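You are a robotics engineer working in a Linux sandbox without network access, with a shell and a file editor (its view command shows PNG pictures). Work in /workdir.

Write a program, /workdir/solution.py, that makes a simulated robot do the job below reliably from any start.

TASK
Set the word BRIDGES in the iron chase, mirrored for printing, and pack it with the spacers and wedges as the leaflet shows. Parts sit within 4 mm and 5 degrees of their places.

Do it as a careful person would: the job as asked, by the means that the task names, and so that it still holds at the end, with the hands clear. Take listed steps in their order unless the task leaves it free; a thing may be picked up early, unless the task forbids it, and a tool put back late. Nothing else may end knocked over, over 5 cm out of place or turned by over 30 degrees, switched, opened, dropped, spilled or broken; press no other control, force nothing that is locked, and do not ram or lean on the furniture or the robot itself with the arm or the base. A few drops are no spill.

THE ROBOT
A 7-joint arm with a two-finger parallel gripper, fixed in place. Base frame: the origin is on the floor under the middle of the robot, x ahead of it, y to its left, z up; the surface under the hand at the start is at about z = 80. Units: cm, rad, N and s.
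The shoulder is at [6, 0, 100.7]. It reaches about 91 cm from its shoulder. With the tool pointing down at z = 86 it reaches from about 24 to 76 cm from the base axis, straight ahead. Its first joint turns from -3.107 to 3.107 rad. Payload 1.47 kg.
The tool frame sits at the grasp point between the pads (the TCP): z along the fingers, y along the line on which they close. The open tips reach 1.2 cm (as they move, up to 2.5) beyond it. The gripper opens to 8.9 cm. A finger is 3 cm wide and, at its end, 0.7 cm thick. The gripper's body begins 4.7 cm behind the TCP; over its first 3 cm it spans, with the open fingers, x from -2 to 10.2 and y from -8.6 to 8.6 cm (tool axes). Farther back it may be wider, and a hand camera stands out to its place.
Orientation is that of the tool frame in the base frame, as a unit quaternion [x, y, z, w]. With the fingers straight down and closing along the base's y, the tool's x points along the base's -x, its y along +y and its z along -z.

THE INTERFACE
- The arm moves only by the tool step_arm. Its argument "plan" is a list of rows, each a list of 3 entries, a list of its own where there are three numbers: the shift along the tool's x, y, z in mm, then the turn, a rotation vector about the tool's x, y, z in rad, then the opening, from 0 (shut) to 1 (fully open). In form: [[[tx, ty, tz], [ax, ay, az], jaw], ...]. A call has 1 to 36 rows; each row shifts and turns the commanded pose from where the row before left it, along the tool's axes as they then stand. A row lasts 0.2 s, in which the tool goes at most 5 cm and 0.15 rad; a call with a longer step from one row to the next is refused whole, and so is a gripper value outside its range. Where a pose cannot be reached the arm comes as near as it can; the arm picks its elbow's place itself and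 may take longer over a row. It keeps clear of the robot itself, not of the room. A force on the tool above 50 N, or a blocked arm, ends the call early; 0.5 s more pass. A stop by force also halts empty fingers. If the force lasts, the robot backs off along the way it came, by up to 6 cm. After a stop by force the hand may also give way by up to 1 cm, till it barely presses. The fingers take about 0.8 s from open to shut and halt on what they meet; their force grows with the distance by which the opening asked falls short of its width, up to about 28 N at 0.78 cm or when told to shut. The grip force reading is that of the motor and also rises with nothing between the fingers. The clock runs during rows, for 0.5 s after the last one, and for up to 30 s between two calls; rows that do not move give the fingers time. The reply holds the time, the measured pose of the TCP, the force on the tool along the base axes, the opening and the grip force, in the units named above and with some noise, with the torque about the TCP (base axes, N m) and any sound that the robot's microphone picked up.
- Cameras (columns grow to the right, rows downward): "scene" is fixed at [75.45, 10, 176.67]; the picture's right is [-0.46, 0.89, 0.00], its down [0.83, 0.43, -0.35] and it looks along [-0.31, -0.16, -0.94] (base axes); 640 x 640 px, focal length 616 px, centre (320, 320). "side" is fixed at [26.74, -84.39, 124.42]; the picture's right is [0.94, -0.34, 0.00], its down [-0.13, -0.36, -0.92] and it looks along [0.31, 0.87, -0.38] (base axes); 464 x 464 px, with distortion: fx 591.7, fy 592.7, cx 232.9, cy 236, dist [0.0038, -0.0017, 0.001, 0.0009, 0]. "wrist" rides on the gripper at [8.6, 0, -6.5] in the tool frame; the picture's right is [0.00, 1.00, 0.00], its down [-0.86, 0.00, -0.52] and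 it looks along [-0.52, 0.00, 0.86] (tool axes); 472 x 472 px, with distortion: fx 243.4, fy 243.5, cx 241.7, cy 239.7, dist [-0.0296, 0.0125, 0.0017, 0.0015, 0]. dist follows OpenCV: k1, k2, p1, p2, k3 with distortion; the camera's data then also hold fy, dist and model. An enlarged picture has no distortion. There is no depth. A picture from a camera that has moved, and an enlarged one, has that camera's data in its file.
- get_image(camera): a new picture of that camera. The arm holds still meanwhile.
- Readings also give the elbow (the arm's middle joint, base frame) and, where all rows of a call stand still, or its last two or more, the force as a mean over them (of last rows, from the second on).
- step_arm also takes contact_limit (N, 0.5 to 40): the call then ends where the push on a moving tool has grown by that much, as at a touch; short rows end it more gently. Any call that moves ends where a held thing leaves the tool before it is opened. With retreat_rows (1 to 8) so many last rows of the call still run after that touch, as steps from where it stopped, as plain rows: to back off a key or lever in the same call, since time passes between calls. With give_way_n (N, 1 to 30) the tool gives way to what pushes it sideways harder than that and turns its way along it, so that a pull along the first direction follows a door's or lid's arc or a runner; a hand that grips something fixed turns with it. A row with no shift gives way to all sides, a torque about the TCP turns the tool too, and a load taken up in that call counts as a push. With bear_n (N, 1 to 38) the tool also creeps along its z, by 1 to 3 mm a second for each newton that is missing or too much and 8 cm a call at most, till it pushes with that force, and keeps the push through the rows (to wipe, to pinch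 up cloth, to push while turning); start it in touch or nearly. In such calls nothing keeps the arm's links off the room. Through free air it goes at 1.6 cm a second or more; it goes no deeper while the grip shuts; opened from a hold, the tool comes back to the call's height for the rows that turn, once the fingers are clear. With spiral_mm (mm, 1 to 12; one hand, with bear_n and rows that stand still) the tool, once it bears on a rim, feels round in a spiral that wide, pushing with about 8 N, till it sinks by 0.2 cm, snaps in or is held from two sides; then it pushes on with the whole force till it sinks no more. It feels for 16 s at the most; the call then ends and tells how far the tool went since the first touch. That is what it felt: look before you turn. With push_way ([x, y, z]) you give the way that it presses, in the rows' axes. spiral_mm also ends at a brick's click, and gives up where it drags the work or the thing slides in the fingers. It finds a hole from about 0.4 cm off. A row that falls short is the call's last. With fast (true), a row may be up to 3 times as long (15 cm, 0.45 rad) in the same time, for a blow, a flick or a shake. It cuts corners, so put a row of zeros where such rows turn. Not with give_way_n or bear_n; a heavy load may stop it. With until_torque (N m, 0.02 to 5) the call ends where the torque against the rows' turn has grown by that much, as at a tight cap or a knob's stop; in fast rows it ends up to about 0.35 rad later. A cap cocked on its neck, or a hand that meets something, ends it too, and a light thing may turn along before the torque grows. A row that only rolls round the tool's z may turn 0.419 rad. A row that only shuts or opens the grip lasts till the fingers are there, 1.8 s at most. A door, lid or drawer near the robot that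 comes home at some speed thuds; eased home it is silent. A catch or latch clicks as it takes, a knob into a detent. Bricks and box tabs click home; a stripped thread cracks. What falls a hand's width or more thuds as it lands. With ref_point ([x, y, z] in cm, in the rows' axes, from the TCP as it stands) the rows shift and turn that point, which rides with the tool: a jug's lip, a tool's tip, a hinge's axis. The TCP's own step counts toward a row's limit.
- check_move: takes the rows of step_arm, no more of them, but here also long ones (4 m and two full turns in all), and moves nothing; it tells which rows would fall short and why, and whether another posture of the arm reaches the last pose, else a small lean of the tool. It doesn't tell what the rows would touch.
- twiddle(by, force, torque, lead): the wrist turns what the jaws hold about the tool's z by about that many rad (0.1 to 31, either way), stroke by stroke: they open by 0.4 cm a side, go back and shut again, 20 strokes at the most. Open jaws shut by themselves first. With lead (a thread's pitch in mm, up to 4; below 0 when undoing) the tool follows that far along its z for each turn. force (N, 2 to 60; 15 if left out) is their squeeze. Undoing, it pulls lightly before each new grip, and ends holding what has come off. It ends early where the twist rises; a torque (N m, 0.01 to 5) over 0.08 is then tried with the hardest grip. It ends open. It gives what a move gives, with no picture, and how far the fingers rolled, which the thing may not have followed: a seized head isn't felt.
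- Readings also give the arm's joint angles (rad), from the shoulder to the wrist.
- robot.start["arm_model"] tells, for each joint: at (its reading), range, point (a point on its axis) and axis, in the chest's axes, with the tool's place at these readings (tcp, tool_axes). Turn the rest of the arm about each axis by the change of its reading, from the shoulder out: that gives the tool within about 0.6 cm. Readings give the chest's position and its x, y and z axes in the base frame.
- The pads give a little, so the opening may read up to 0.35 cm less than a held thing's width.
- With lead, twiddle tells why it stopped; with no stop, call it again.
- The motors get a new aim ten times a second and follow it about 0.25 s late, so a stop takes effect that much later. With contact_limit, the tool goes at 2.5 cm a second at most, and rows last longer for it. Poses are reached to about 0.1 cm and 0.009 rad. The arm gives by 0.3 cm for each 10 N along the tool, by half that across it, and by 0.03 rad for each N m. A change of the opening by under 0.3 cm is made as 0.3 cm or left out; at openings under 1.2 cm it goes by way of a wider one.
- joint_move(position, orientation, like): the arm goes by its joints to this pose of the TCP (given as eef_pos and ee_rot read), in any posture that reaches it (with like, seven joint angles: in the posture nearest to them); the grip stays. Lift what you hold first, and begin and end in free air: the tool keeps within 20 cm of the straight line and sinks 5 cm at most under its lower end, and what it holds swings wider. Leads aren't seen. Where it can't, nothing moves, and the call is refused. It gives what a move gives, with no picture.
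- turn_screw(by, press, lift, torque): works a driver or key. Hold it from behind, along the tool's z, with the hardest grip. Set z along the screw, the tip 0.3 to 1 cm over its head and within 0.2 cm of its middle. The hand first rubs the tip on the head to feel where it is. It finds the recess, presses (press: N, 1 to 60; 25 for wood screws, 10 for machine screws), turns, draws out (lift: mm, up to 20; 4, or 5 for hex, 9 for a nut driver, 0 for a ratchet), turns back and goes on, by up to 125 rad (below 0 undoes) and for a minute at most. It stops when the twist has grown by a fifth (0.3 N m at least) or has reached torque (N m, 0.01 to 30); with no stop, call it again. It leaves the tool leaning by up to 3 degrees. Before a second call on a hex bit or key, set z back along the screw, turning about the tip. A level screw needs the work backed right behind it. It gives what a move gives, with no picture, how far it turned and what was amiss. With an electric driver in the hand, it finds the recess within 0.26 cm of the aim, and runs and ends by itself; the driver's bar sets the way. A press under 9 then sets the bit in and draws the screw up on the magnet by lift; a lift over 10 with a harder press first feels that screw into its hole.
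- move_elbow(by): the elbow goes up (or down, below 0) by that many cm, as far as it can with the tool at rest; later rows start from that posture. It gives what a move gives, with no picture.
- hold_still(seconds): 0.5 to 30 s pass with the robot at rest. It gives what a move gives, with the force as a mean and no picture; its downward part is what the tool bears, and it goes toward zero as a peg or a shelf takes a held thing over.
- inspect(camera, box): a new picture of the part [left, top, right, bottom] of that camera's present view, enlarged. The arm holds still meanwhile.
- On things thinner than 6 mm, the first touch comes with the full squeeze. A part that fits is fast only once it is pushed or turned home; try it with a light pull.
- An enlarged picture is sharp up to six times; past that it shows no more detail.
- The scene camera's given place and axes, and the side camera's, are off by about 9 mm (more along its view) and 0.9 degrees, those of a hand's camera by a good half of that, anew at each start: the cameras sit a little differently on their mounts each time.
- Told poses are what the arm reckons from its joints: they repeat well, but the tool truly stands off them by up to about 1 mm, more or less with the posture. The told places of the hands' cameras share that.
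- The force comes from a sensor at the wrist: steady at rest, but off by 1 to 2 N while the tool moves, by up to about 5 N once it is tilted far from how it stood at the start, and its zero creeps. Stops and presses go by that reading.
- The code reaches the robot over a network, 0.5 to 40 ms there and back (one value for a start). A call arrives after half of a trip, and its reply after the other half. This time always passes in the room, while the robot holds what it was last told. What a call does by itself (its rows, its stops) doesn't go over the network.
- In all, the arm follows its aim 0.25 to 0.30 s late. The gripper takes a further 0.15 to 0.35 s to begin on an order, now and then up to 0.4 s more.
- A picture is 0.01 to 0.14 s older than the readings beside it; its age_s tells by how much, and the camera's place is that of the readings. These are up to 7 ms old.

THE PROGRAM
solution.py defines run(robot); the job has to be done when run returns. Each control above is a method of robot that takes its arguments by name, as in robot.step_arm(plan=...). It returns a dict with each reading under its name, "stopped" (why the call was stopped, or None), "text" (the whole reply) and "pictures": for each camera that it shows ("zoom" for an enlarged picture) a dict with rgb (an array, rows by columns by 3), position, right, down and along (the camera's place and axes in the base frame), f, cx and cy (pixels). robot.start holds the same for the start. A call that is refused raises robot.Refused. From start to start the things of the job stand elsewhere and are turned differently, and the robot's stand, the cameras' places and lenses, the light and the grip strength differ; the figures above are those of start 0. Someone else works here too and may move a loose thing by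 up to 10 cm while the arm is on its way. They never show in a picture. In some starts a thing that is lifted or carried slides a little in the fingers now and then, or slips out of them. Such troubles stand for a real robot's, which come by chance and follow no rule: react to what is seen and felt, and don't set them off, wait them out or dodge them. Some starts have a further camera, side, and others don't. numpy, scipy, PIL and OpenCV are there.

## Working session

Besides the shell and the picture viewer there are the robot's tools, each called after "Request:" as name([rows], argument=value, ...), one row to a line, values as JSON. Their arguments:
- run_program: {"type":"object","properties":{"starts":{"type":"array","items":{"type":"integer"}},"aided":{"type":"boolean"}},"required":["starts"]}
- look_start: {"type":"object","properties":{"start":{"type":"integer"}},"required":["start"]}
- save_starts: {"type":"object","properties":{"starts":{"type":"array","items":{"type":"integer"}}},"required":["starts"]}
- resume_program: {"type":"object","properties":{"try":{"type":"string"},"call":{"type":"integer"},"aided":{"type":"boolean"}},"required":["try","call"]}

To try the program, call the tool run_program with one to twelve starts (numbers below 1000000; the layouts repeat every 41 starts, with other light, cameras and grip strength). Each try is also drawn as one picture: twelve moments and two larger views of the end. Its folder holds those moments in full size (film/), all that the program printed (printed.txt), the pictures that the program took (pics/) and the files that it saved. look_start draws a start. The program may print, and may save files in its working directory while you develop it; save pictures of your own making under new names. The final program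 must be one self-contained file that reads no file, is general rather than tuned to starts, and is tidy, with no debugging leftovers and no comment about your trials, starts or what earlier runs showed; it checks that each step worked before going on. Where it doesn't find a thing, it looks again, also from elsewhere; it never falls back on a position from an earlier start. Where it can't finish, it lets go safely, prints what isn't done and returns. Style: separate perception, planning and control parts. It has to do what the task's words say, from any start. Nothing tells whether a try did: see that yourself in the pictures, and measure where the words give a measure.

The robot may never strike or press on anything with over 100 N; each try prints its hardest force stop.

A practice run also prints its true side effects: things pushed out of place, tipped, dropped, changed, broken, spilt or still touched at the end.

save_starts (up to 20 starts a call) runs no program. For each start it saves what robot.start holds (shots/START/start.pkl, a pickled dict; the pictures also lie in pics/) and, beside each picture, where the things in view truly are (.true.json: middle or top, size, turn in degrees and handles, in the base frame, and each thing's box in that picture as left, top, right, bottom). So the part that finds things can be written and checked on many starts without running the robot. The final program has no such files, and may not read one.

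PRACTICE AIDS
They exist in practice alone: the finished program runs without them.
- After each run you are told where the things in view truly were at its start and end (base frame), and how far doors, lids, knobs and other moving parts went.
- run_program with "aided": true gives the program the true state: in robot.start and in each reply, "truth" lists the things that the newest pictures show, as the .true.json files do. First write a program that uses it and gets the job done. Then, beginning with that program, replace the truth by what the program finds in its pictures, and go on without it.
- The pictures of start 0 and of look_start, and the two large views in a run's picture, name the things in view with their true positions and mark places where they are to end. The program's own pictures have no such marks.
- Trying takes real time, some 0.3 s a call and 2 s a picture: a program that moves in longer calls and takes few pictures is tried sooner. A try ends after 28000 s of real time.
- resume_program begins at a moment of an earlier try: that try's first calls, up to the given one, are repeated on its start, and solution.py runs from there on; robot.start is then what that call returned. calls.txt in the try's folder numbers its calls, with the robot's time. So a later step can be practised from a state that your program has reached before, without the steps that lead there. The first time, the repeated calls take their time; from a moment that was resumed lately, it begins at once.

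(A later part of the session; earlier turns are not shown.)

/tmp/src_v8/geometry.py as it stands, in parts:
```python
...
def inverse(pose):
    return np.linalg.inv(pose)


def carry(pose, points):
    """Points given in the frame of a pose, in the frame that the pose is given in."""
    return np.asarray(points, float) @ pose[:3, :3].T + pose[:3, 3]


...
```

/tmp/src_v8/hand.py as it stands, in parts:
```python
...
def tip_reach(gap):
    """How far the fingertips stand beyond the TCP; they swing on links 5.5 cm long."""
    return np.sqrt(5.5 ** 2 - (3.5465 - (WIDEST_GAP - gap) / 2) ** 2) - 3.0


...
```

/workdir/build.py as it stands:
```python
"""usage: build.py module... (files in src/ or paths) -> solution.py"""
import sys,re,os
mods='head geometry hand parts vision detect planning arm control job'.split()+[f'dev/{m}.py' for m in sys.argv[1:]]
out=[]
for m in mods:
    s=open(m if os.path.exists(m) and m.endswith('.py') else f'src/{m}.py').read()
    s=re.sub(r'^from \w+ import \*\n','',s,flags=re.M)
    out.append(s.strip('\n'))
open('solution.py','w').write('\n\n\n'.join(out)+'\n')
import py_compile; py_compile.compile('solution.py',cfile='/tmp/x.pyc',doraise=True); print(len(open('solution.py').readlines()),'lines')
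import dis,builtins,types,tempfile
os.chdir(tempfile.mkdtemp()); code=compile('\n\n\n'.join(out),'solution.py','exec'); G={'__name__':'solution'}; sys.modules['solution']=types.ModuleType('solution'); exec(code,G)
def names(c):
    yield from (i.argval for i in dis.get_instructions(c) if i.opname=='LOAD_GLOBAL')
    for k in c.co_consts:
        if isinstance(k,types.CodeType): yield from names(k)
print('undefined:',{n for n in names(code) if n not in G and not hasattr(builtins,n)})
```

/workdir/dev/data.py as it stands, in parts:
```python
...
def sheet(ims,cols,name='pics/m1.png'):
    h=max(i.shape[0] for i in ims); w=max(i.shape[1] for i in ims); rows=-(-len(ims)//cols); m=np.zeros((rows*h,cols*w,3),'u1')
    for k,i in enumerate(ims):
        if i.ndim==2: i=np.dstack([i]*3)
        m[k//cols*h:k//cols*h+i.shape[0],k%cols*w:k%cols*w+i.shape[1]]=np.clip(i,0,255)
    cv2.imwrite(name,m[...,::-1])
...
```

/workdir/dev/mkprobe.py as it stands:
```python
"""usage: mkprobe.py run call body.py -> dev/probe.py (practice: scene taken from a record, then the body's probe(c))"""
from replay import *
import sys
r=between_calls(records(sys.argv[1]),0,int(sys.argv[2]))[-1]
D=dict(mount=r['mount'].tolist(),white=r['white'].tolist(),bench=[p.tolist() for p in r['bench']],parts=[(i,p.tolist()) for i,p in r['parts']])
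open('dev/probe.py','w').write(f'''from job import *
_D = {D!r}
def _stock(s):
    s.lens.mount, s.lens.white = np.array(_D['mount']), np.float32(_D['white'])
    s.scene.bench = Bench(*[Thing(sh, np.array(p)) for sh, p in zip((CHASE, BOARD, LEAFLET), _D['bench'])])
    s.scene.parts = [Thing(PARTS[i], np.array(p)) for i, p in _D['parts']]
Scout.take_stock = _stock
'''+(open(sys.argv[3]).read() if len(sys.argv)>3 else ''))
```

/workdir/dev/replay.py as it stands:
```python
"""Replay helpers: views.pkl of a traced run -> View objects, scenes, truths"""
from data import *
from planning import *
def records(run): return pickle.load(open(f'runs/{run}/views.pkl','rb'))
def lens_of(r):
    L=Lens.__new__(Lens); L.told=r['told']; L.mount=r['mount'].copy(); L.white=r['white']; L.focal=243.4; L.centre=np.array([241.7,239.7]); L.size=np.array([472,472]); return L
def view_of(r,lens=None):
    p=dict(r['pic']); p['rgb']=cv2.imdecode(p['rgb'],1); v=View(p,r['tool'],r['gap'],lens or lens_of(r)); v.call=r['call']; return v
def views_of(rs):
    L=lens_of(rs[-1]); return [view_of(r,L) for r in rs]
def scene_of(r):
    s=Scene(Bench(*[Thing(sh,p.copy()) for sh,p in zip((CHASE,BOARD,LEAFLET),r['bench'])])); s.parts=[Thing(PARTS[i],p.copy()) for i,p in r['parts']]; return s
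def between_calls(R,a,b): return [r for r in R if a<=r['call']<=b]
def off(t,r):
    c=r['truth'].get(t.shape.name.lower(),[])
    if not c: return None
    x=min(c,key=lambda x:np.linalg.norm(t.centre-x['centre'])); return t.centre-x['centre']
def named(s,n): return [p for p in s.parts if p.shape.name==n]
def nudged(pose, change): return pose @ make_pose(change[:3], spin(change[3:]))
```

Request:
resume_program(try="029_start102", call=778, aided=true)

```text
start 102: the program ran to its end; ended at 1519 s after 272 calls; force stops 0; side effects: none; picture: runs/031_start102/film.png
truly, at the start (base frame, cm): long spacer middle [70.6, -27.8, 82.3], turned -90.0 degrees; letter b block middle [59.1, 22.1, 82.7], turned 107.0 degrees; letter r block middle [72.4, 20.8, 82.7], turned -162.0 degrees; letter i block middle [65.2, 16.8, 82.7], turned 22.0 degrees; letter d block middle [49.3, 25.3, 81.2], turned -67.0 degrees; letter g block middle [60.2, 14.5, 82.7], turned -174.0 degrees; letter e block middle [78.9, 21.5, 81.2], turned -5.0 degrees; letter s block middle [60.8, -40.2, 81.9], turned -41.0 degrees; short spacer middle [60.7, -21.0, 82.3], turned 93.0 degrees; long spacer middle [65.9, -27.8, 82.3], turned -90.0 degrees; short wedge middle [57.5, 3.4, 83.4], turned -90.0 degrees; long wedge middle [55.8, -21.4, 83.4], turned -60.0 degrees; loan card middle [68.0, 35.0, 80.1], turned 180.0 degrees; typesetting board middle [64.1, -4.1, 80.7], turned -90.0 degrees
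truly, at the end (base frame, cm): long spacer middle [61.1, 18.4, 82.1], turned 60.0 degrees; letter b block middle [68.1, -12.8, 83.1], turned -90.0 degrees; letter r block middle [68.1, -10.1, 83.1], turned -90.0 degrees; letter i block middle [68.1, -8.1, 83.1], turned 90.0 degrees; letter d block middle [68.1, -6.1, 83.1], turned -90.0 degrees; letter g block middle [68.1, -3.2, 83.1], turned -90.0 degrees; letter e block middle [68.1, -0.7, 83.1], turned -90.0 degrees; letter s block middle [68.1, 1.6, 83.1], turned -90.0 degrees; short spacer middle [68.1, 3.5, 82.7], turned 180.0 degrees; long spacer middle [70.8, -4.1, 82.7], turned -90.0 degrees; short wedge middle [57.5, 3.4, 83.4], turned -90.0 degrees; long wedge middle [55.8, -21.4, 83.4], turned -60.0 degrees; typesetting board middle [64.1, -4.1, 80.7], turned -90.0 degrees; iron chase middle [67.3, -4.1, 82.1], turned -90.0 degrees
Not in place: near spacer, long wedge, short wedge.
calls 270 t 1519.3 cpu 29 MB 126
```

```bash
cd /workdir; grep "RESULT" runs/031_start102/trace.txt | cut -c1-190
```

```text
  28  1134 RESULT side 0.75 0.3 0.45 gap 1.89 [ 0.5 -0.2 -0.4] [61.1, 18.5, 82.5] 47 | [61.6, 18.2, 82.1] 90 | [61.6, 18.2, 82.1] 90 |
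  56  1186 RESULT side 0.75 0.15 0.45 gap 1.76 [ 0.6  0.1 -0.5] [61.1, 18.4, 82.5] 133 | [61.7, 18.1, 82.1] 90 | [61.7, 18.1, 82.1] 90 |
  84  1234 RESULT side 0.75 0.15 0.33 gap 1.79 [ 0.5  0.3 -0.4] [61.1, 18.4, 82.5] 133 | [61.7, 18.0, 82.1] 90 | [61.7, 18.0, 82.1] 90 |
 112  1275 RESULT side 0.75 0.15 0.57 gap 1.76 [ 0.6  0.  -0.4] [59.0, 18.4, 82.5] 47 | [59.7, 18.4, 82.1] 90 | [59.7, 18.4, 82.1] 90 |
 140  1322 RESULT side 0.85 0.15 0.45 gap 1.76 [ 0.5 -0.3  0.7] [61.1, 18.4, 82.5] 41 | [61.8, 18.1, 82.1] 90 | [61.8, 18.1, 82.1] 90 |
 165  1361 RESULT side 0.65 0.15 0.45 gap 1.79 [ 0.4  0.3 -0.2] [61.2, 18.4, 82.5] 127 | [61.7, 18.1, 82.1] 90 | [61.7, 18.1, 82.1] 90 |
 193  1409 RESULT side 0.75 0.3 0.33 gap 1.89 [ 0.6  0.1 -0.1] [61.0, 18.4, 82.5] 133 | [61.2, 18.3, 82.5] 126 | [61.7, 18.0, 82.1] 90 |
 218  1444 RESULT side 0.75 0.3 0.57 gap 1.89 [ 0.4  0.2 -0.2] [61.0, 18.4, 82.5] 133 | [61.1, 18.4, 82.5] 125 | [61.6, 18.1, 82.1] 90 |
 246  1488 RESULT side 0.85 0.3 0.33 gap 1.89 [0.8 0.1 0.3] [61.1, 18.4, 82.5] 139 | [61.8, 17.9, 82.1] 90 | [61.8, 17.9, 82.1] 90 |
 260  1506 RESULT no landing 0.85 0.57
```

```bash
cd /workdir; ls runs/029_start102/pics | head -4; cat > dev/v8.py <<'E'
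from replay import *
R=records('031_start102'); rs=[r for r in R if 186<=r['call']<=193 or 211<=r['call']<=218 or 20<=r['call']<=28]
for r in rs:
    x=min(r['truth']['long spacer'],key=lambda x:np.linalg.norm(r['tool'][:3,3]-x['centre'])); t=r['tool']
    print(r['call'],'spacer in tool',carry(inverse(t),np.array(x['centre'])),'tip',round(tip_reach(r['gap']),2),x['tilt'],x['centre'],x.get('foot_top_z'),t[:3,3])
V=views_of(rs); sheet([cv2.resize(np.uint8(255*(v.rgb/255)**.6)[60:400,66:406],None,fx=1.2,fy=1.2) for v in V],3)
E
python3 dev/v8.py
```

```text
000_scene.json
000_scene.png
000_side.json
000_side.png
23 spacer in tool [-0.07  0.04  2.7 ] tip 2.5 47 [61.1, 18.5, 82.5] [81.5, 83.6] [59.5  19.34 84.51]
25 spacer in tool [-0.05 -0.12  3.39] tip 2.5 90 [61.6, 18.2, 82.1] [81.5, 82.8] [59.5  19.35 84.51]
28 spacer in tool [0.   0.77 6.55] tip 2.5 90 [61.6, 18.2, 82.1] [81.5, 82.8] [58.23 20.14 87.43]
188 spacer in tool [ 0.06 -0.04  2.74] tip 2.5 133 [61.0, 18.4, 82.5] [81.5, 83.5] [59.38 19.27 84.53]
190 spacer in tool [0.07 0.12 2.89] tip 2.5 126 [61.2, 18.3, 82.5] [81.5, 83.5] [59.38 19.27 84.53]
193 spacer in tool [ 0.06 -0.65  6.7 ] tip 2.5 90 [61.7, 18.0, 82.1] [81.5, 82.8] [58.12 20.   87.44]
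213 spacer in tool [-0.07 -0.    2.57] tip 2.5 133 [61.0, 18.4, 82.5] [81.5, 83.5] [59.52 19.33 84.39]
215 spacer in tool [-0.01  0.06  2.63] tip 2.5 125 [61.1, 18.4, 82.5] [81.5, 83.5] [59.52 19.32 84.39]
218 spacer in tool [-0.02 -0.71  6.37] tip 2.5 90 [61.6, 18.1, 82.1] [81.5, 82.8] [58.3  20.01 87.25]
```

View /workdir/pics/m1.png

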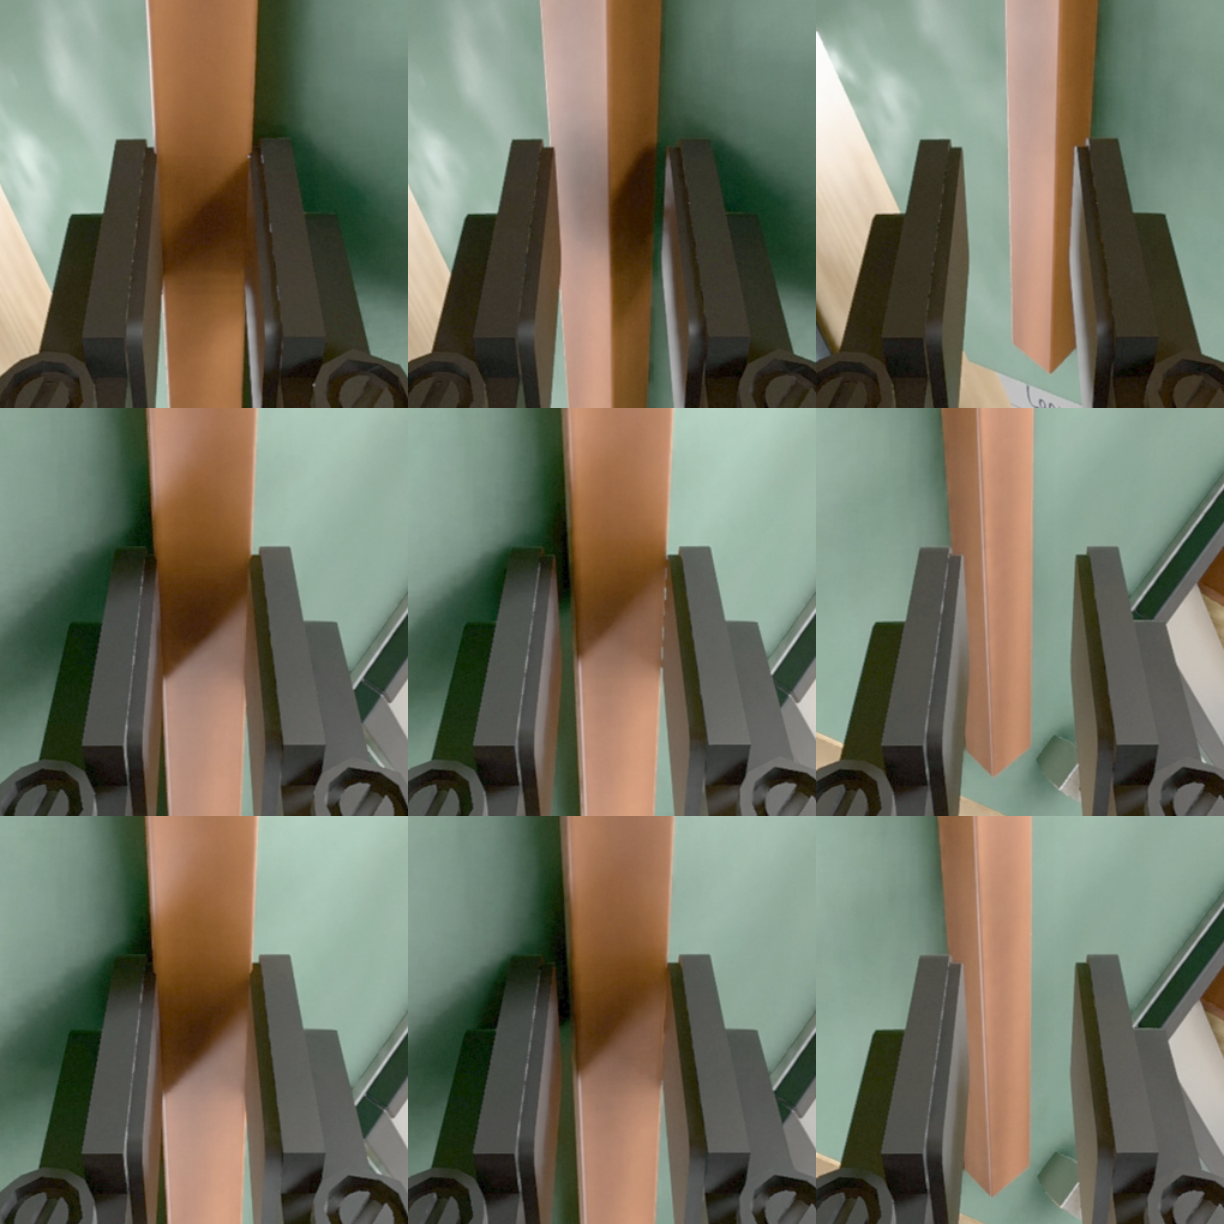

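```bash
cd /workdir && ls && wc -l src/*.py
```

```text
build.py
dev
pics
runs
shots
solution.py
src
start0
    90 src/arm.py
   445 src/control.py
   610 src/detect.py
   175 src/geometry.py
    47 src/hand.py
    21 src/head.py
   111 src/job.py
   255 src/parts.py
   470 src/planning.py
   221 src/vision.py
  2445 total
```

```bash
cd /workdir && grep -n "roll_over\|ROLL" -r src/ && cat dev/x2.py && cat dev/mkprobe.py
```

```text
src/job.py:69:            return handler.roll_over()
src/control.py:333:    def roll_over(self):
src/control.py:344:        part.pose = settled(part, np.cross(Z, way) * (np.pi / 2 - ROLL))
src/planning.py:173:ROLL = 0.52     # how far the hand rolls a lying spacer before it tips it over
src/planning.py:381:    return [grounded(part.shape, spin(X * roll) @ flat) for roll in (ROLL, -ROLL)]
def _peek(c, tag=None):
    c.scout.snap(c.arm.tool[:3, 3] + 2.3 * c.arm.tool[:3, 2], 5)
    return min(_S['truth']['long spacer'], key=lambda x: np.linalg.norm(c.arm.tool[:3, 3] - x['centre']))
def _roll(c, part, roll, play, depth, path):
    h, m, arm = c.handler, c.mover, c.arm
    if arm.wound_up: m.unwind()
    views = c.scout.examine(part, [])
    side = abs(part.pose[2, 1]) > .9; k = 1 if side else 2
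    up = np.eye(3)[k] * np.sign(part.pose[2, k]); cl = Z if side else Y; width, high = (1.6, 1.3) if side else (1.3, 1.6)
    holds = [hold_at(0.8 * Z + (high / 2 - depth) * up, s * cl, -up, width) for s in (1, -1)]
    if not h.pick(part, best_first(workable(part, part.pose, np.array(holds), width, np.zeros(2), c.scene)), views): _log('RESULT no pick'); return
    m.grip.opening = width + play
    if not h.touch_down([shifted(grounded(part.shape, spin(X * r) @ swing(up, Z)), 0.25 * Z) for r in (roll, -roll)]):
        _log('RESULT no landing', roll, depth); h.put_down(); return
    a = _peek(c); z = arm.tool[2, 3]
    way = -unit(arm.tool[:3, 2] * [1, 1, 0]); m.part = None
    arm.set_gap(m.grip.opening); b = _peek(c); f = arm.force.copy()
    m.shift(*[p * way + q * Z for p, q in path], step=0.1); m.shift(2.5 * Z, step=0.5); e = _peek(c)
    _log('RESULT', 'side' if side else 'up', roll, play, depth, 'gap', arm.gap, f, *[f"{x['centre']} {x['tilt']} |" for x in (a, b, e)])
    part.pose = settled(part, np.cross(Z, way) * (np.pi / 2 - roll))
    if abs(e['tilt'] - 90) < 10: 
        if abs(part.pose[2, 1]) < .9: part.pose = settled(part, np.cross(Z, way) * -np.pi / 2)
    elif abs(part.pose[2, 1]) > .9: part.pose = settled(part, np.cross(Z, way) * -np.pi / 2)
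    part.pose = shifted(part.pose, np.array(e['centre']) - part.centre)
def _probe(c):
    c.scout.take_stock(); c.mover.unwind()
    part = min(c.scene.parts, key=lambda p: p.centre[2] + 9 * (p.shape is not LONG_SPACER))
    P = [(0.5, 0.28), (1.5, 0.4)]; Q = [(0.4, 0.12), (1.4, 0.4)]
    for v in [(.75, .3, .45, P), (.75, .15, .45, Q), (.75, .15, .33, Q), (.75, .15, .57, Q), (.85, .15, .45, Q), (.65, .15, .45, Q), (.75, .3, .33, Q), (.75, .3, .57, Q), (.85, .3, .33, Q), (.85, .3, .57, Q)]:
        try:
            for _ in range(2):
                if abs(part.pose[2, 1]) < .9: _roll(c, part, .85, .3, .45, Q)
            _roll(c, part, *v)
        except Setback as e:
            _log('RESULT setback', e); c.recover(e); part = min(c.scene.parts, key=lambda p: p.centre[0] + 99 * (p.shape is not LONG_SPACER))
Compositor.work = _probe
"""usage: mkprobe.py run call body.py -> dev/probe.py (practice: scene taken from a record, then the body's probe(c))"""
from replay import *
import sys
r=between_calls(records(sys.argv[1]),0,int(sys.argv[2]))[-1]
D=dict(mount=r['mount'].tolist(),white=r['white'].tolist(),bench=[p.tolist() for p in r['bench']],parts=[(i,p.tolist()) for i,p in r['parts']])
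open('dev/probe.py','w').write(f'''from job import *
_D = {D!r}
def _stock(s):
    s.lens.mount, s.lens.white = np.array(_D['mount']), np.float32(_D['white'])
    s.scene.bench = Bench(*[Thing(sh, np.array(p)) for sh, p in zip((CHASE, BOARD, LEAFLET), _D['bench'])])
    s.scene.parts = [Thing(PARTS[i], np.array(p)) for i, p in _D['parts']]
Scout.take_stock = _stock
'''+(open(sys.argv[3]).read() if len(sys.argv)>3 else ''))
```

```bash
cd /workdir && cat src/control.py
```

```text
from arm import *


class Setback(Exception):
    """A step did not work; the job goes on after a new look at the thing that is in doubt."""

    def __init__(self, reason, doubted=None):
        super().__init__(reason)
        self.doubted = doubted


class Mover:
    """Takes the hand, and the part in it, round the things of the scene."""

    def __init__(self, arm, scene):
        self.arm, self.scene = arm, scene
        self.part = self.grip = None

    def body(self):
        """The hand and the part in it, in the tool frame."""
        hand = hand_boxes(self.arm.gap)
        return hand + self.part.shape.boxes.placed(inverse(self.grip.hold)) if self.part else hand

    def follow(self, way, **how):
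        """Returns whether the way was free; a part that is no longer in the fingers is a setback."""
        arrived = self.arm.follow(way, **how)
        if self.part:
            self.part.pose = self.arm.tool @ inverse(self.grip.hold)
            if not arrived:
                self.arm.set_gap(0)
            if self.arm.gap < self.grip.width - 0.45:
                lost, self.part = self.part, None
                self.scene.parts.remove(lost)
                raise Setback(f'the {lost.shape.name} slipped out', lost)
        return arrived

    def go(self, tool, **how):
        return self.follow([stance_of(tool, self.arm.aim[3])], **how)

    def ease_to(self, tool, limit):
        """Goes to a pose unless it touches something; after a touch it tries once more, slowly."""
        return any(self.go(tool, step=step, limit=limit) for step in (0.3, 0.08))

    def shift(self, *shifts, **how):
        """Goes through places that are each given from where the hand is now."""
        return self.follow([self.arm.aim + np.r_[shift, 0, 0, 0] for shift in shifts], **how)

    def rise(self, height):
        """Goes up along the pads."""
        way = way_out(self.arm.tool)
        return self.shift(way * height / way[2], step=1.2)

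    def feel(self, way, distance, limit, beyond=0.5):
        """Goes along a way till a touch that is expected after a distance.  Returns how far it went."""
        start = self.arm.tool[:3, 3]

        def left():
            return distance - way @ (self.arm.tool[:3, 3] - start)

        if distance > 0.7:
            self.shift(way * (distance - 0.5), step=0.25, limit=limit + 2)
        for _ in range(3):
            if self.shift(way * (left() + beyond), step=0.06, limit=limit) or left() < 0.22:
                break
        return distance - left()

    def travel(self, goal, then=()):
        """Goes to a stance by a free route, if there is one from whose end the stances in then are in reach."""
        bench = self.scene.bench
        level = (bench.chase.pose[2, 3] if bench else TABLE) + (3.3 if self.part else 5)
        ways = routes(self.arm.aim, goal, self.body(), self.scene.obstacles(self.part), level)
        for way in itertools.islice(ways, 3):
            if self.arm.can_follow([*way, *then]):
                if not self.follow(way, step=3.0 if self.part else 4.5):
                    raise Setback(f'the arm was stopped: {self.arm.reply["stopped"]}')
                return True
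        return False

    def unwind(self):
        """Takes the arm's plain posture, high over the near part of the table."""
        hub = np.array([40, 0, TABLE + 36, 0, 0, 0])
        for lean, heading in itertools.product((0, 0.5, 1), (0, self.arm.aim[3])):
            if self.travel(hub + [0, 0, 0, heading, 0, -lean]) and self.arm.unwind(hub):
                return

    def get_ready(self):
        """Shuts the fingers, which frees the camera's view, and goes up to the plain posture."""
        self.arm.opening = 0
        self.shift(Z * max(TABLE + 34 - self.arm.aim[2], 0))
        self.unwind()


class Scout:
    """Takes the wrist camera about and has the scene brought up to date."""

    def __init__(self, mover):
        self.mover, self.arm, self.scene = mover, mover.arm, mover.scene
        self.lens = Lens(self.arm.robot.start['pictures']['wrist'], self.arm.tool)
        self.chance = np.random.default_rng(0)
        self.misses = 0     # surveys in a row that have left a part unknown

    def snap(self, point, radius):
        """A view of the surroundings of a point from where the hand is."""
        local = carry(inverse(self.arm.tool @ self.lens.mount), point)
        half = np.clip(radius / local[2] * self.lens.focal, 45, self.lens.size.min() / 2)
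        middle = np.clip(local[:2] / local[2] * self.lens.focal + self.lens.centre, half, self.lens.size - half)
        picture = self.arm.picture('wrist', [*(middle - half), *(middle + half)])
        return View(picture, self.arm.tool, self.arm.gap, self.lens)

    def aim_at(self, point, way, distance, headings=None, over=None):
        """Brings the camera to where it sees a point along about a way, with the hand over a height."""
        if headings is None:
            headings = [self.arm.aim[3], *np.radians([-135, -90, -45, 0, 45, 90, 135])]
        obstacles = self.scene.obstacles()
        if over:
            obstacles += Boxes.spanning((-100, 200, -150, 150, 0, over - 1.5))
        stances = viewpoints(point, way, distance, headings, self.lens.mount, self.arm.aim, self.mover.body(),
                             obstacles, self.scene.blockers_at(point))
        return any(self.mover.travel(stance) for stance in itertools.islice(stances, 0, 24, 4))

    def look(self, point, ways, distance, radius, **how):
        """Views of a point along those of the ways that the arm can manage."""
        return [self.snap(point, radius) for way in ways if self.aim_at(point, way, distance, **how)]

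    def take_stock(self):
        """Finds the bench and the parts, and calibrates the camera on them."""
        views = self.find_bench()
        views += self.survey_all()
        recalibrate(self.scene.bench, self.scene.parts, views)

    def find_bench(self):
        """Finds and measures the board, the chase and the leaflet, if need be from other places.  Returns the views."""
        for shift in (0 * X, -5 * X + 9 * Y, 4 * X - 9 * Y):
            self.scene.bench, self.lens.mount = None, self.lens.told
            views = self.overview(shift)
            if self.scene.bench and self.measure_chase(views):
                return views
        raise Setback('the board with the chase was not found')

    def overview(self, shift):
        """Looks over the table from high up, strip by strip, until the bench is found.  Returns the views."""
        scene, views = self.scene, []
        self.mover.get_ready()
        scene.clutter = Boxes.spanning((25, 200, -150, 150, 0, TABLE + 24))
        for x, ys in ((58, (-22, 0, 22)), (48, (40, 0, -40)), (68, (-30, 0, 30))):
            for y in ys:
                views += self.look(shift + [x, y, TABLE], [-Z], 42, np.inf, headings=[0.0], over=TABLE + 30)
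            bench = find_bench(views, TABLE) if views else None
            if bench and min(thing.match for thing in vars(bench).values()) > LIKELY:
                scene.bench, scene.clutter = bench, Boxes()
                break
        return views

    def measure_chase(self, views):
        """Looks at the chase from all sides, and calibrates the camera on it.  Returns whether that worked."""
        bench, middle = self.scene.bench, self.scene.bench.chase.centre
        for heading, way, distance in ((90, (0.1, 0, -1), 30), (90, (0.2, -0.55, -1), 21), (90, (0.1, 0.25, -1), 21),
                                       (0, (0.5, 0, -1), 22), (0, (0.05, 0, -1), 22), (-90, (0.1, -0.25, -1), 21),
                                       (-90, (0.2, 0.55, -1), 21), (-90, (0.1, 0, -1), 30)):
            views += self.look(middle, [way], distance, 13.5, headings=[np.radians(heading)], over=bench.table + 8)
        calibrate(bench, views)
        return bench.chase.match >= LIKELY

    def sweep(self, middle, half_size, spacing, distance):
        """Views from over an area, back and forth; and whole pictures from there too, as long as no part is known."""
        bench, views, wide = self.scene.bench, [], []
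        xs, ys = (np.linspace(-half, half, int(np.ceil(2 * half / spacing - 0.4)) + 1) for half in half_size)
        headings, over = ([0.0], 29) if distance > 30 else (None, 10)
        for k, y in enumerate(ys if self.arm.aim[1] < middle[1] else ys[::-1]):
            for x in xs[::-1 if k % 2 else 1]:
                point = np.array([middle[0] + x, middle[1] + y, bench.chase.pose[2, 3]])
                if self.aim_at(point, -Z, distance, headings, bench.table + over):
                    views.append(self.snap(point, 0.55 * distance))
                    wide += [] if self.scene.parts else [self.snap(point, np.inf)]
        return views, wide

    def survey(self, middle, half_size, spacing, distance):
        """Looks an area over for the parts that are not known; while none is, also for other things that stand tall.

        Returns the views.
        """
        scene, bench = self.scene, self.scene.bench
        views, wide = self.sweep(middle, half_size, spacing, distance)
        if not views:
            return views
        for part in [part for part in scene.parts if not scene.in_chase(part)]:
            scene.confirm(part, views)
        plan = Plan(views, middle, np.array(half_size) + 0.3 * distance, bench.table, bench.leaflet.solid)
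        found, litter = find_parts(without(PARTS, scene.parts), views, plan, bench, scene.parts, self.misses)
        scene.parts += found
        self.misses = self.misses + 1 if without(PARTS, scene.parts) else 0
        if wide:
            scene.litter, scene.clutter = litter, find_clutter(wide, bench, scene.parts)
        return views

    def survey_all(self):
        """Surveys the board and the table round it, from other places each time."""
        shift = self.chance.uniform(-4, 4, 3) if self.scene.parts else 0
        return self.survey(self.scene.bench.chase.centre + shift, (14, 40), 15, 38)

    def search_round(self, point):
        """Surveys the surroundings of a point from nearer by."""
        self.survey(point + self.chance.uniform(-1.5, 1.5, 3), (8, 8), 9, 27)

    def close_views(self, part):
        """Views of a part from either side, across a long one; of a letter that is not upright, from before and behind.
        """
        out = unit(part.centre * [1, 1, 0])
        side = 0.4 * unit(np.cross(Z, part.pose[:3, 0] if part.shape.radius > 3 else out))
        side = -side if side @ out < -0.01 else side
        ways = [0.35 * out + side - Z, 0.1 * out - side - Z]
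        if part.shape.kind == 'letter' and part.pose[2, 2] < 0.5:
            face = unit(part.pose[:3, 2 if part.pose[2, 2] > -0.5 else 0] * [1, 1, 0])
            ways = [0.8 * face - Z, -0.8 * face - Z, 0.4 * np.cross(Z, face) - Z]
        return self.look(part.centre, ways, 17 + part.shape.radius, 5.5 + 0.7 * part.shape.radius)

    def examine(self, part, open_shapes):
        """Looks closely at a part and its neighbours.  It may turn out to be another of the open shapes, or gone."""
        scene, views = self.scene, self.close_views(part)
        if not views:
            raise Setback(f'there is no view of the {part.shape.name}')
        best = recognise(part, [shape for shape in open_shapes if shape.kind == 'letter'], views, scene)
        if best.match < LIKELY:
            scene.parts.remove(part)
            raise Setback(f'the {part.shape.name} is not where it was', part)
        for other in scene.others(part):
            if other.shape is best.shape is not part.shape:
                other.shape = part.shape
        part.adopt(best)
        for other in scene.others(part):
            if other.boxes.gaps(part.boxes, 4).min() < 4 and not scene.in_chase(other):
                scene.confirm(other, views)
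        return views

    def check_forme(self, slots):
        """Looks at the chase and at all that is in it, and into the slots of parts that are not known."""
        scene, bench, side = self.scene, self.scene.bench, np.sign(self.arm.aim[3])
        ways = [(0.5, -0.25 * side, -1), (0.03, 0.25 * side, -1)]
        views = self.look(bench.chase.centre + 1.5 * Z, ways, 21, 14)
        if not scene.refit_chase(views):
            wide = self.look(bench.chase.centre, ways, 38, np.inf, over=bench.table + 29)
            found = find_chase(wide, bench.board) if wide else None
            if not found or found.match < LIKELY:
                raise Setback('the chase is not to be seen')
            scene.move_chase(Thing(CHASE, shifted(found.pose, Z * (bench.chase.pose[2, 3] - found.pose[2, 3]))))
            views = self.look(bench.chase.centre + 1.5 * Z, ways, 21, 14)
            scene.refit_chase(views)
        for part in [part for part in scene.parts if scene.in_chase(part, 1)]:
            scene.confirm(part, views)
        scene.trim_chase(views)
        for slot in slots:
            if slot.shape in without(PARTS, scene.parts):
                guess = track(Thing(slot.shape, bench.chase.pose @ slot.place), views, scene.blockers(), bench, 1)
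                scene.parts += choose([guess], [slot.shape], scene.parts, bench, 0.5)

    def check_place(self, part, views):
        """Takes a last look at a part from just over it, and fits it anew in that and earlier views."""
        view, blockers = self.snap(part.centre, 4 + part.shape.radius), self.scene.blockers(part)
        part.adopt(track(part, [*views, view], blockers, self.scene.bench))
        if judge(Thing(part.shape, part.pose), [view], blockers, 0.1).match < DOUBTFUL:
            self.scene.parts.remove(part)
            raise Setback(f'the {part.shape.name} is no longer there', part)

    def check_hold(self):
        """Looks at the part in the fingers and at what lies under it.  Returns the view."""
        part, grip = self.mover.part, self.mover.grip
        view = self.snap(part.centre, np.inf if part.shape.radius > 3 or self.scene.in_chase(part, 3) else 6)
        part.adopt(fit_held(part, view, self.arm.gap))
        grip.hold = inverse(part.pose) @ self.arm.tool
        return view


class Handler:
    """Takes, puts, turns over and pushes the parts."""

    def __init__(self, mover, scout):
        self.mover, self.scout, self.arm, self.scene = mover, scout, mover.arm, mover.scene
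        self.slides = 0     # how many times in a row a part has seemed to slide too far in the fingers

    def pick(self, part, grips, views):
        """Lifts a part with the first of the grips that the arm can reach.  Returns False if there is none."""
        for grip in itertools.islice(grips, 6):
            tool = part.pose @ grip.frame @ grip.hold
            back = way_out(tool) * (3 + np.ptp(part.boxes.corners()[..., 2]) / 4)
            if self.mover.travel(stance_of(shifted(tool, back)), [stance_of(tool)]):
                self.arm.set_gap(grip.opening)
                self.scout.check_place(part, views)
                wanted = part.pose @ grip.frame @ grip.hold
                if np.linalg.norm((wanted - tool)[:3, 3]) < 0.5:
                    tool = squared(wanted, tool)
                self.mover.go(shifted(tool, back))
                self.lift(part, grip, tool)
                return True
        return False

    def lift(self, part, grip, tool):
        """Takes the open fingers down to a pose round a part, shuts them, checks their gap and goes up."""
        mover, arm, name = self.mover, self.arm, part.shape.name
        if not mover.ease_to(tool, 4):
            raise Setback(f'the fingers met something beside the {name}', part)
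        if not -0.45 < arm.set_gap(0) - grip.width < max(0.3, grip.opening - grip.width - 0.9):
            arm.set_gap(grip.opening)
            raise Setback(f'the fingers did not close on the {name} as they should', part)
        mover.part, mover.grip = part, replace(grip, hold=inverse(pinched(part, arm.tool, grip)) @ arm.tool)
        mover.shift(3 * Z, step=1.0)

    def let_go(self, play):
        """Opens the fingers by a play and takes them up off the part."""
        self.mover.part = None
        self.arm.set_gap(max(self.arm.gap, self.mover.grip.width) + play)
        self.mover.rise(3.2)

    def touch_down(self, landings):
        """Lowers the part in the fingers onto a free spot, in one of the landings.  Returns whether it could."""
        mover, part, grip = self.mover, self.mover.part, self.mover.grip
        poses = (pose for landing in landings
                 for pose in itertools.islice(free_spots(part, grip, landing, self.scene), 0, 24, 6))
        for pose in itertools.islice(poses, 16):
            if mover.travel(stance_of(shifted(pose @ grip.hold, 2.5 * Z)), [stance_of(pose @ grip.hold)]):
                mover.feel(-Z, 2.5, 2)
                return True
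        return False

    def put_down(self):
        """Puts the part in the fingers on a free spot, or else on what is under it."""
        part = self.mover.part
        self.scout.check_hold()
        if not self.touch_down(landing for _, landing in landings(part, [self.mover.grip])):
            self.mover.feel(-Z, part.boxes.lowest() - self.scene.bench.table, 2)
        part.pose = settled(part)
        self.let_go(1.2)

    def roll_over(self):
        """Sets the lying spacer in the fingers on one edge and tips it upright with the upper finger."""
        mover, part = self.mover, self.mover.part
        mover.grip.opening = mover.grip.width + 0.3
        if not self.touch_down(rolled_landings(part)):
            return self.put_down()
        way = -unit(self.arm.tool[:3, 2] * [1, 1, 0])
        mover.part = None
        self.arm.set_gap(mover.grip.opening)
        mover.shift(0.5 * way + 0.28 * Z, 1.5 * way + 0.4 * Z, step=0.1)
        mover.shift(2.5 * Z, step=0.5)
        part.pose = settled(part, np.cross(Z, way) * (np.pi / 2 - ROLL))

    def free_hand(self):
        """Goes up, and puts down what is in the fingers."""
        self.mover.rise(3)
        if self.mover.part:
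            self.put_down()

    def set_in(self, slot):
        """Takes the part in the fingers into the chase, up against its neighbour, and lets it go."""
        mover, part, chase, planned = self.mover, self.mover.part, self.scene.bench.chase, self.mover.grip.hold
        if not mover.travel(stance_of(self.tool_at_entry(slot, 3.0))):
            raise Setback(f'there is no way to the place of the {slot.name}')
        if not self.scene.refit_chase([self.scout.check_hold()], part):
            raise Setback('the chase is not where it was', chase)
        self.judge_slide(slot, planned)
        self.enter(slot)
        if np.any(slot.slide):
            self.slide_home(slot)
        if not slot.drop:
            mover.feel(-Z, part.pose[2, 3] - chase.pose[2, 3] - CHASE_FLOOR, 2)
        part.pose = shifted(part.pose, -Z * slot.drop)
        self.let_go(0.5)

    def judge_slide(self, slot, planned):
        """A part that has slid too far is a setback.  If it seems so time after time, touch alone has to guide it."""
        self.slides = 0 if slot.allows(planned, self.mover.grip.hold) else self.slides + 1
        if self.slides > 3:
            self.mover.grip.hold, self.slides = planned, 0
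        elif self.slides:
            raise Setback(f'the {slot.name} has slid in the fingers')

    def tool_at_entry(self, slot, height, offset=(0, 0)):
        """The tool pose that has the part in the fingers at a height over its slot's entry."""
        return self.scene.bench.chase.pose @ slot.on_way_in(height, offset) @ self.mover.grip.hold

    def enter(self, slot):
        """Lowers the part in the fingers at its slot's entry; after a touch, a little to either side of that."""
        across = np.cross(Z, slot.slide)[:2] if np.any(slot.slide) else Y[:2]
        for offset in (0, 0.2, -0.2):
            self.mover.go(self.tool_at_entry(slot, 3.0, offset * across))
            if self.mover.ease_to(self.tool_at_entry(slot, slot.dip, offset * across), 2.5):
                return
            self.mover.shift(Z * 0.8)
        raise Setback(f'something is in the way of the {slot.name}', self.scene.bench.chase)

    def slide_home(self, slot):
        """Slides the part in the fingers from the entry till it touches its neighbour, and levels it there."""
        mover, way = self.mover, self.scene.bench.chase.pose[:3, :3] @ slot.slide
        mover.feel(way, -np.dot(slot.entry, slot.slide[:2]), 1.3, slot.overrun)
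        if slot.tilt:
            end = mover.part.pose[:3, 3] + way * slot.shape.size[0] / 2
            level = turned_about(pose_of(self.arm.aim), end, np.cross(way, Z) * slot.tilt)
            mover.go(level, step=0.1, turn=0.01, limit=3)
            mover.shift(-0.1 * way, step=0.05, limit=2)

    def fingertips_over(self, tools, height):
        """Brings the shut fingers over one of some poses, and returns that one."""
        self.arm.set_gap(0)
        for tool in sorted(tools, key=lambda tool: abs(stance_of(tool)[3] - self.arm.aim[3])):
            if self.mover.travel(stance_of(shifted(tool, height * Z))):
                return tool
        raise Setback('there is no way for the fingertips')

    def snug(self, part, slot):
        """Presses a wedge down, or pushes another part up to its place.  Returns False if the fingers don't fit."""
        if slot.shape.kind == 'wedge':
            self.press(part, max(slot.error(part, self.scene.bench.chase)[0][2], 0))
            return True
        plan = push_plan(part, slot, self.scene)
        if plan:
            self.push(part, *plan)
        return bool(plan)

    def press(self, part, proud):
        """Presses on the knob of a wedge that stands proud of its place."""
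        self.fingertips_over(fingertip_poses(carry(part.pose, Z * part.shape.size[2]), self.scene.bench.chase), 1)
        gone = self.mover.feel(-Z, 1 + proud, 6)
        part.pose = shifted(part.pose, -Z * np.clip(gone - 1, 0, proud))
        self.mover.rise(2.5)

    def push(self, part, spot, way, run_up, distance):
        """Lowers the fingertips at a spot and pushes a part along a way till it is stopped."""
        mover, chase = self.mover, self.scene.bench.chase
        if not mover.ease_to(self.fingertips_over(fingertip_poses(spot, chase), 2.2), 3):
            raise Setback(f'the fingers met something beside the {part.shape.name}', chase)
        gone = mover.feel(way, run_up + distance, 1.2, 0.35)
        part.pose = shifted(part.pose, way * np.clip(gone - run_up, 0, max(distance, 0)))
        mover.shift(-0.5 * way, -0.5 * way + 2.5 * Z, step=1.2)

    def drag(self, part):
        """Slides a part that cannot be gripped into the open, with the fingertips bearing on its top."""
        plan = drag_plan(part, self.scene)
        if not plan:
            self.scene.parts.remove(part)
            raise Setback(f'the {part.shape.name} cannot be taken', part)
        tool, shift = plan
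        self.fingertips_over([tool], 1.5)
        self.mover.feel(-Z, 1.5, 2, 1.5)
        self.mover.shift(shift, step=0.12, bear=3)
        self.mover.rise(3)
        part.pose = shifted(part.pose, shift)
```

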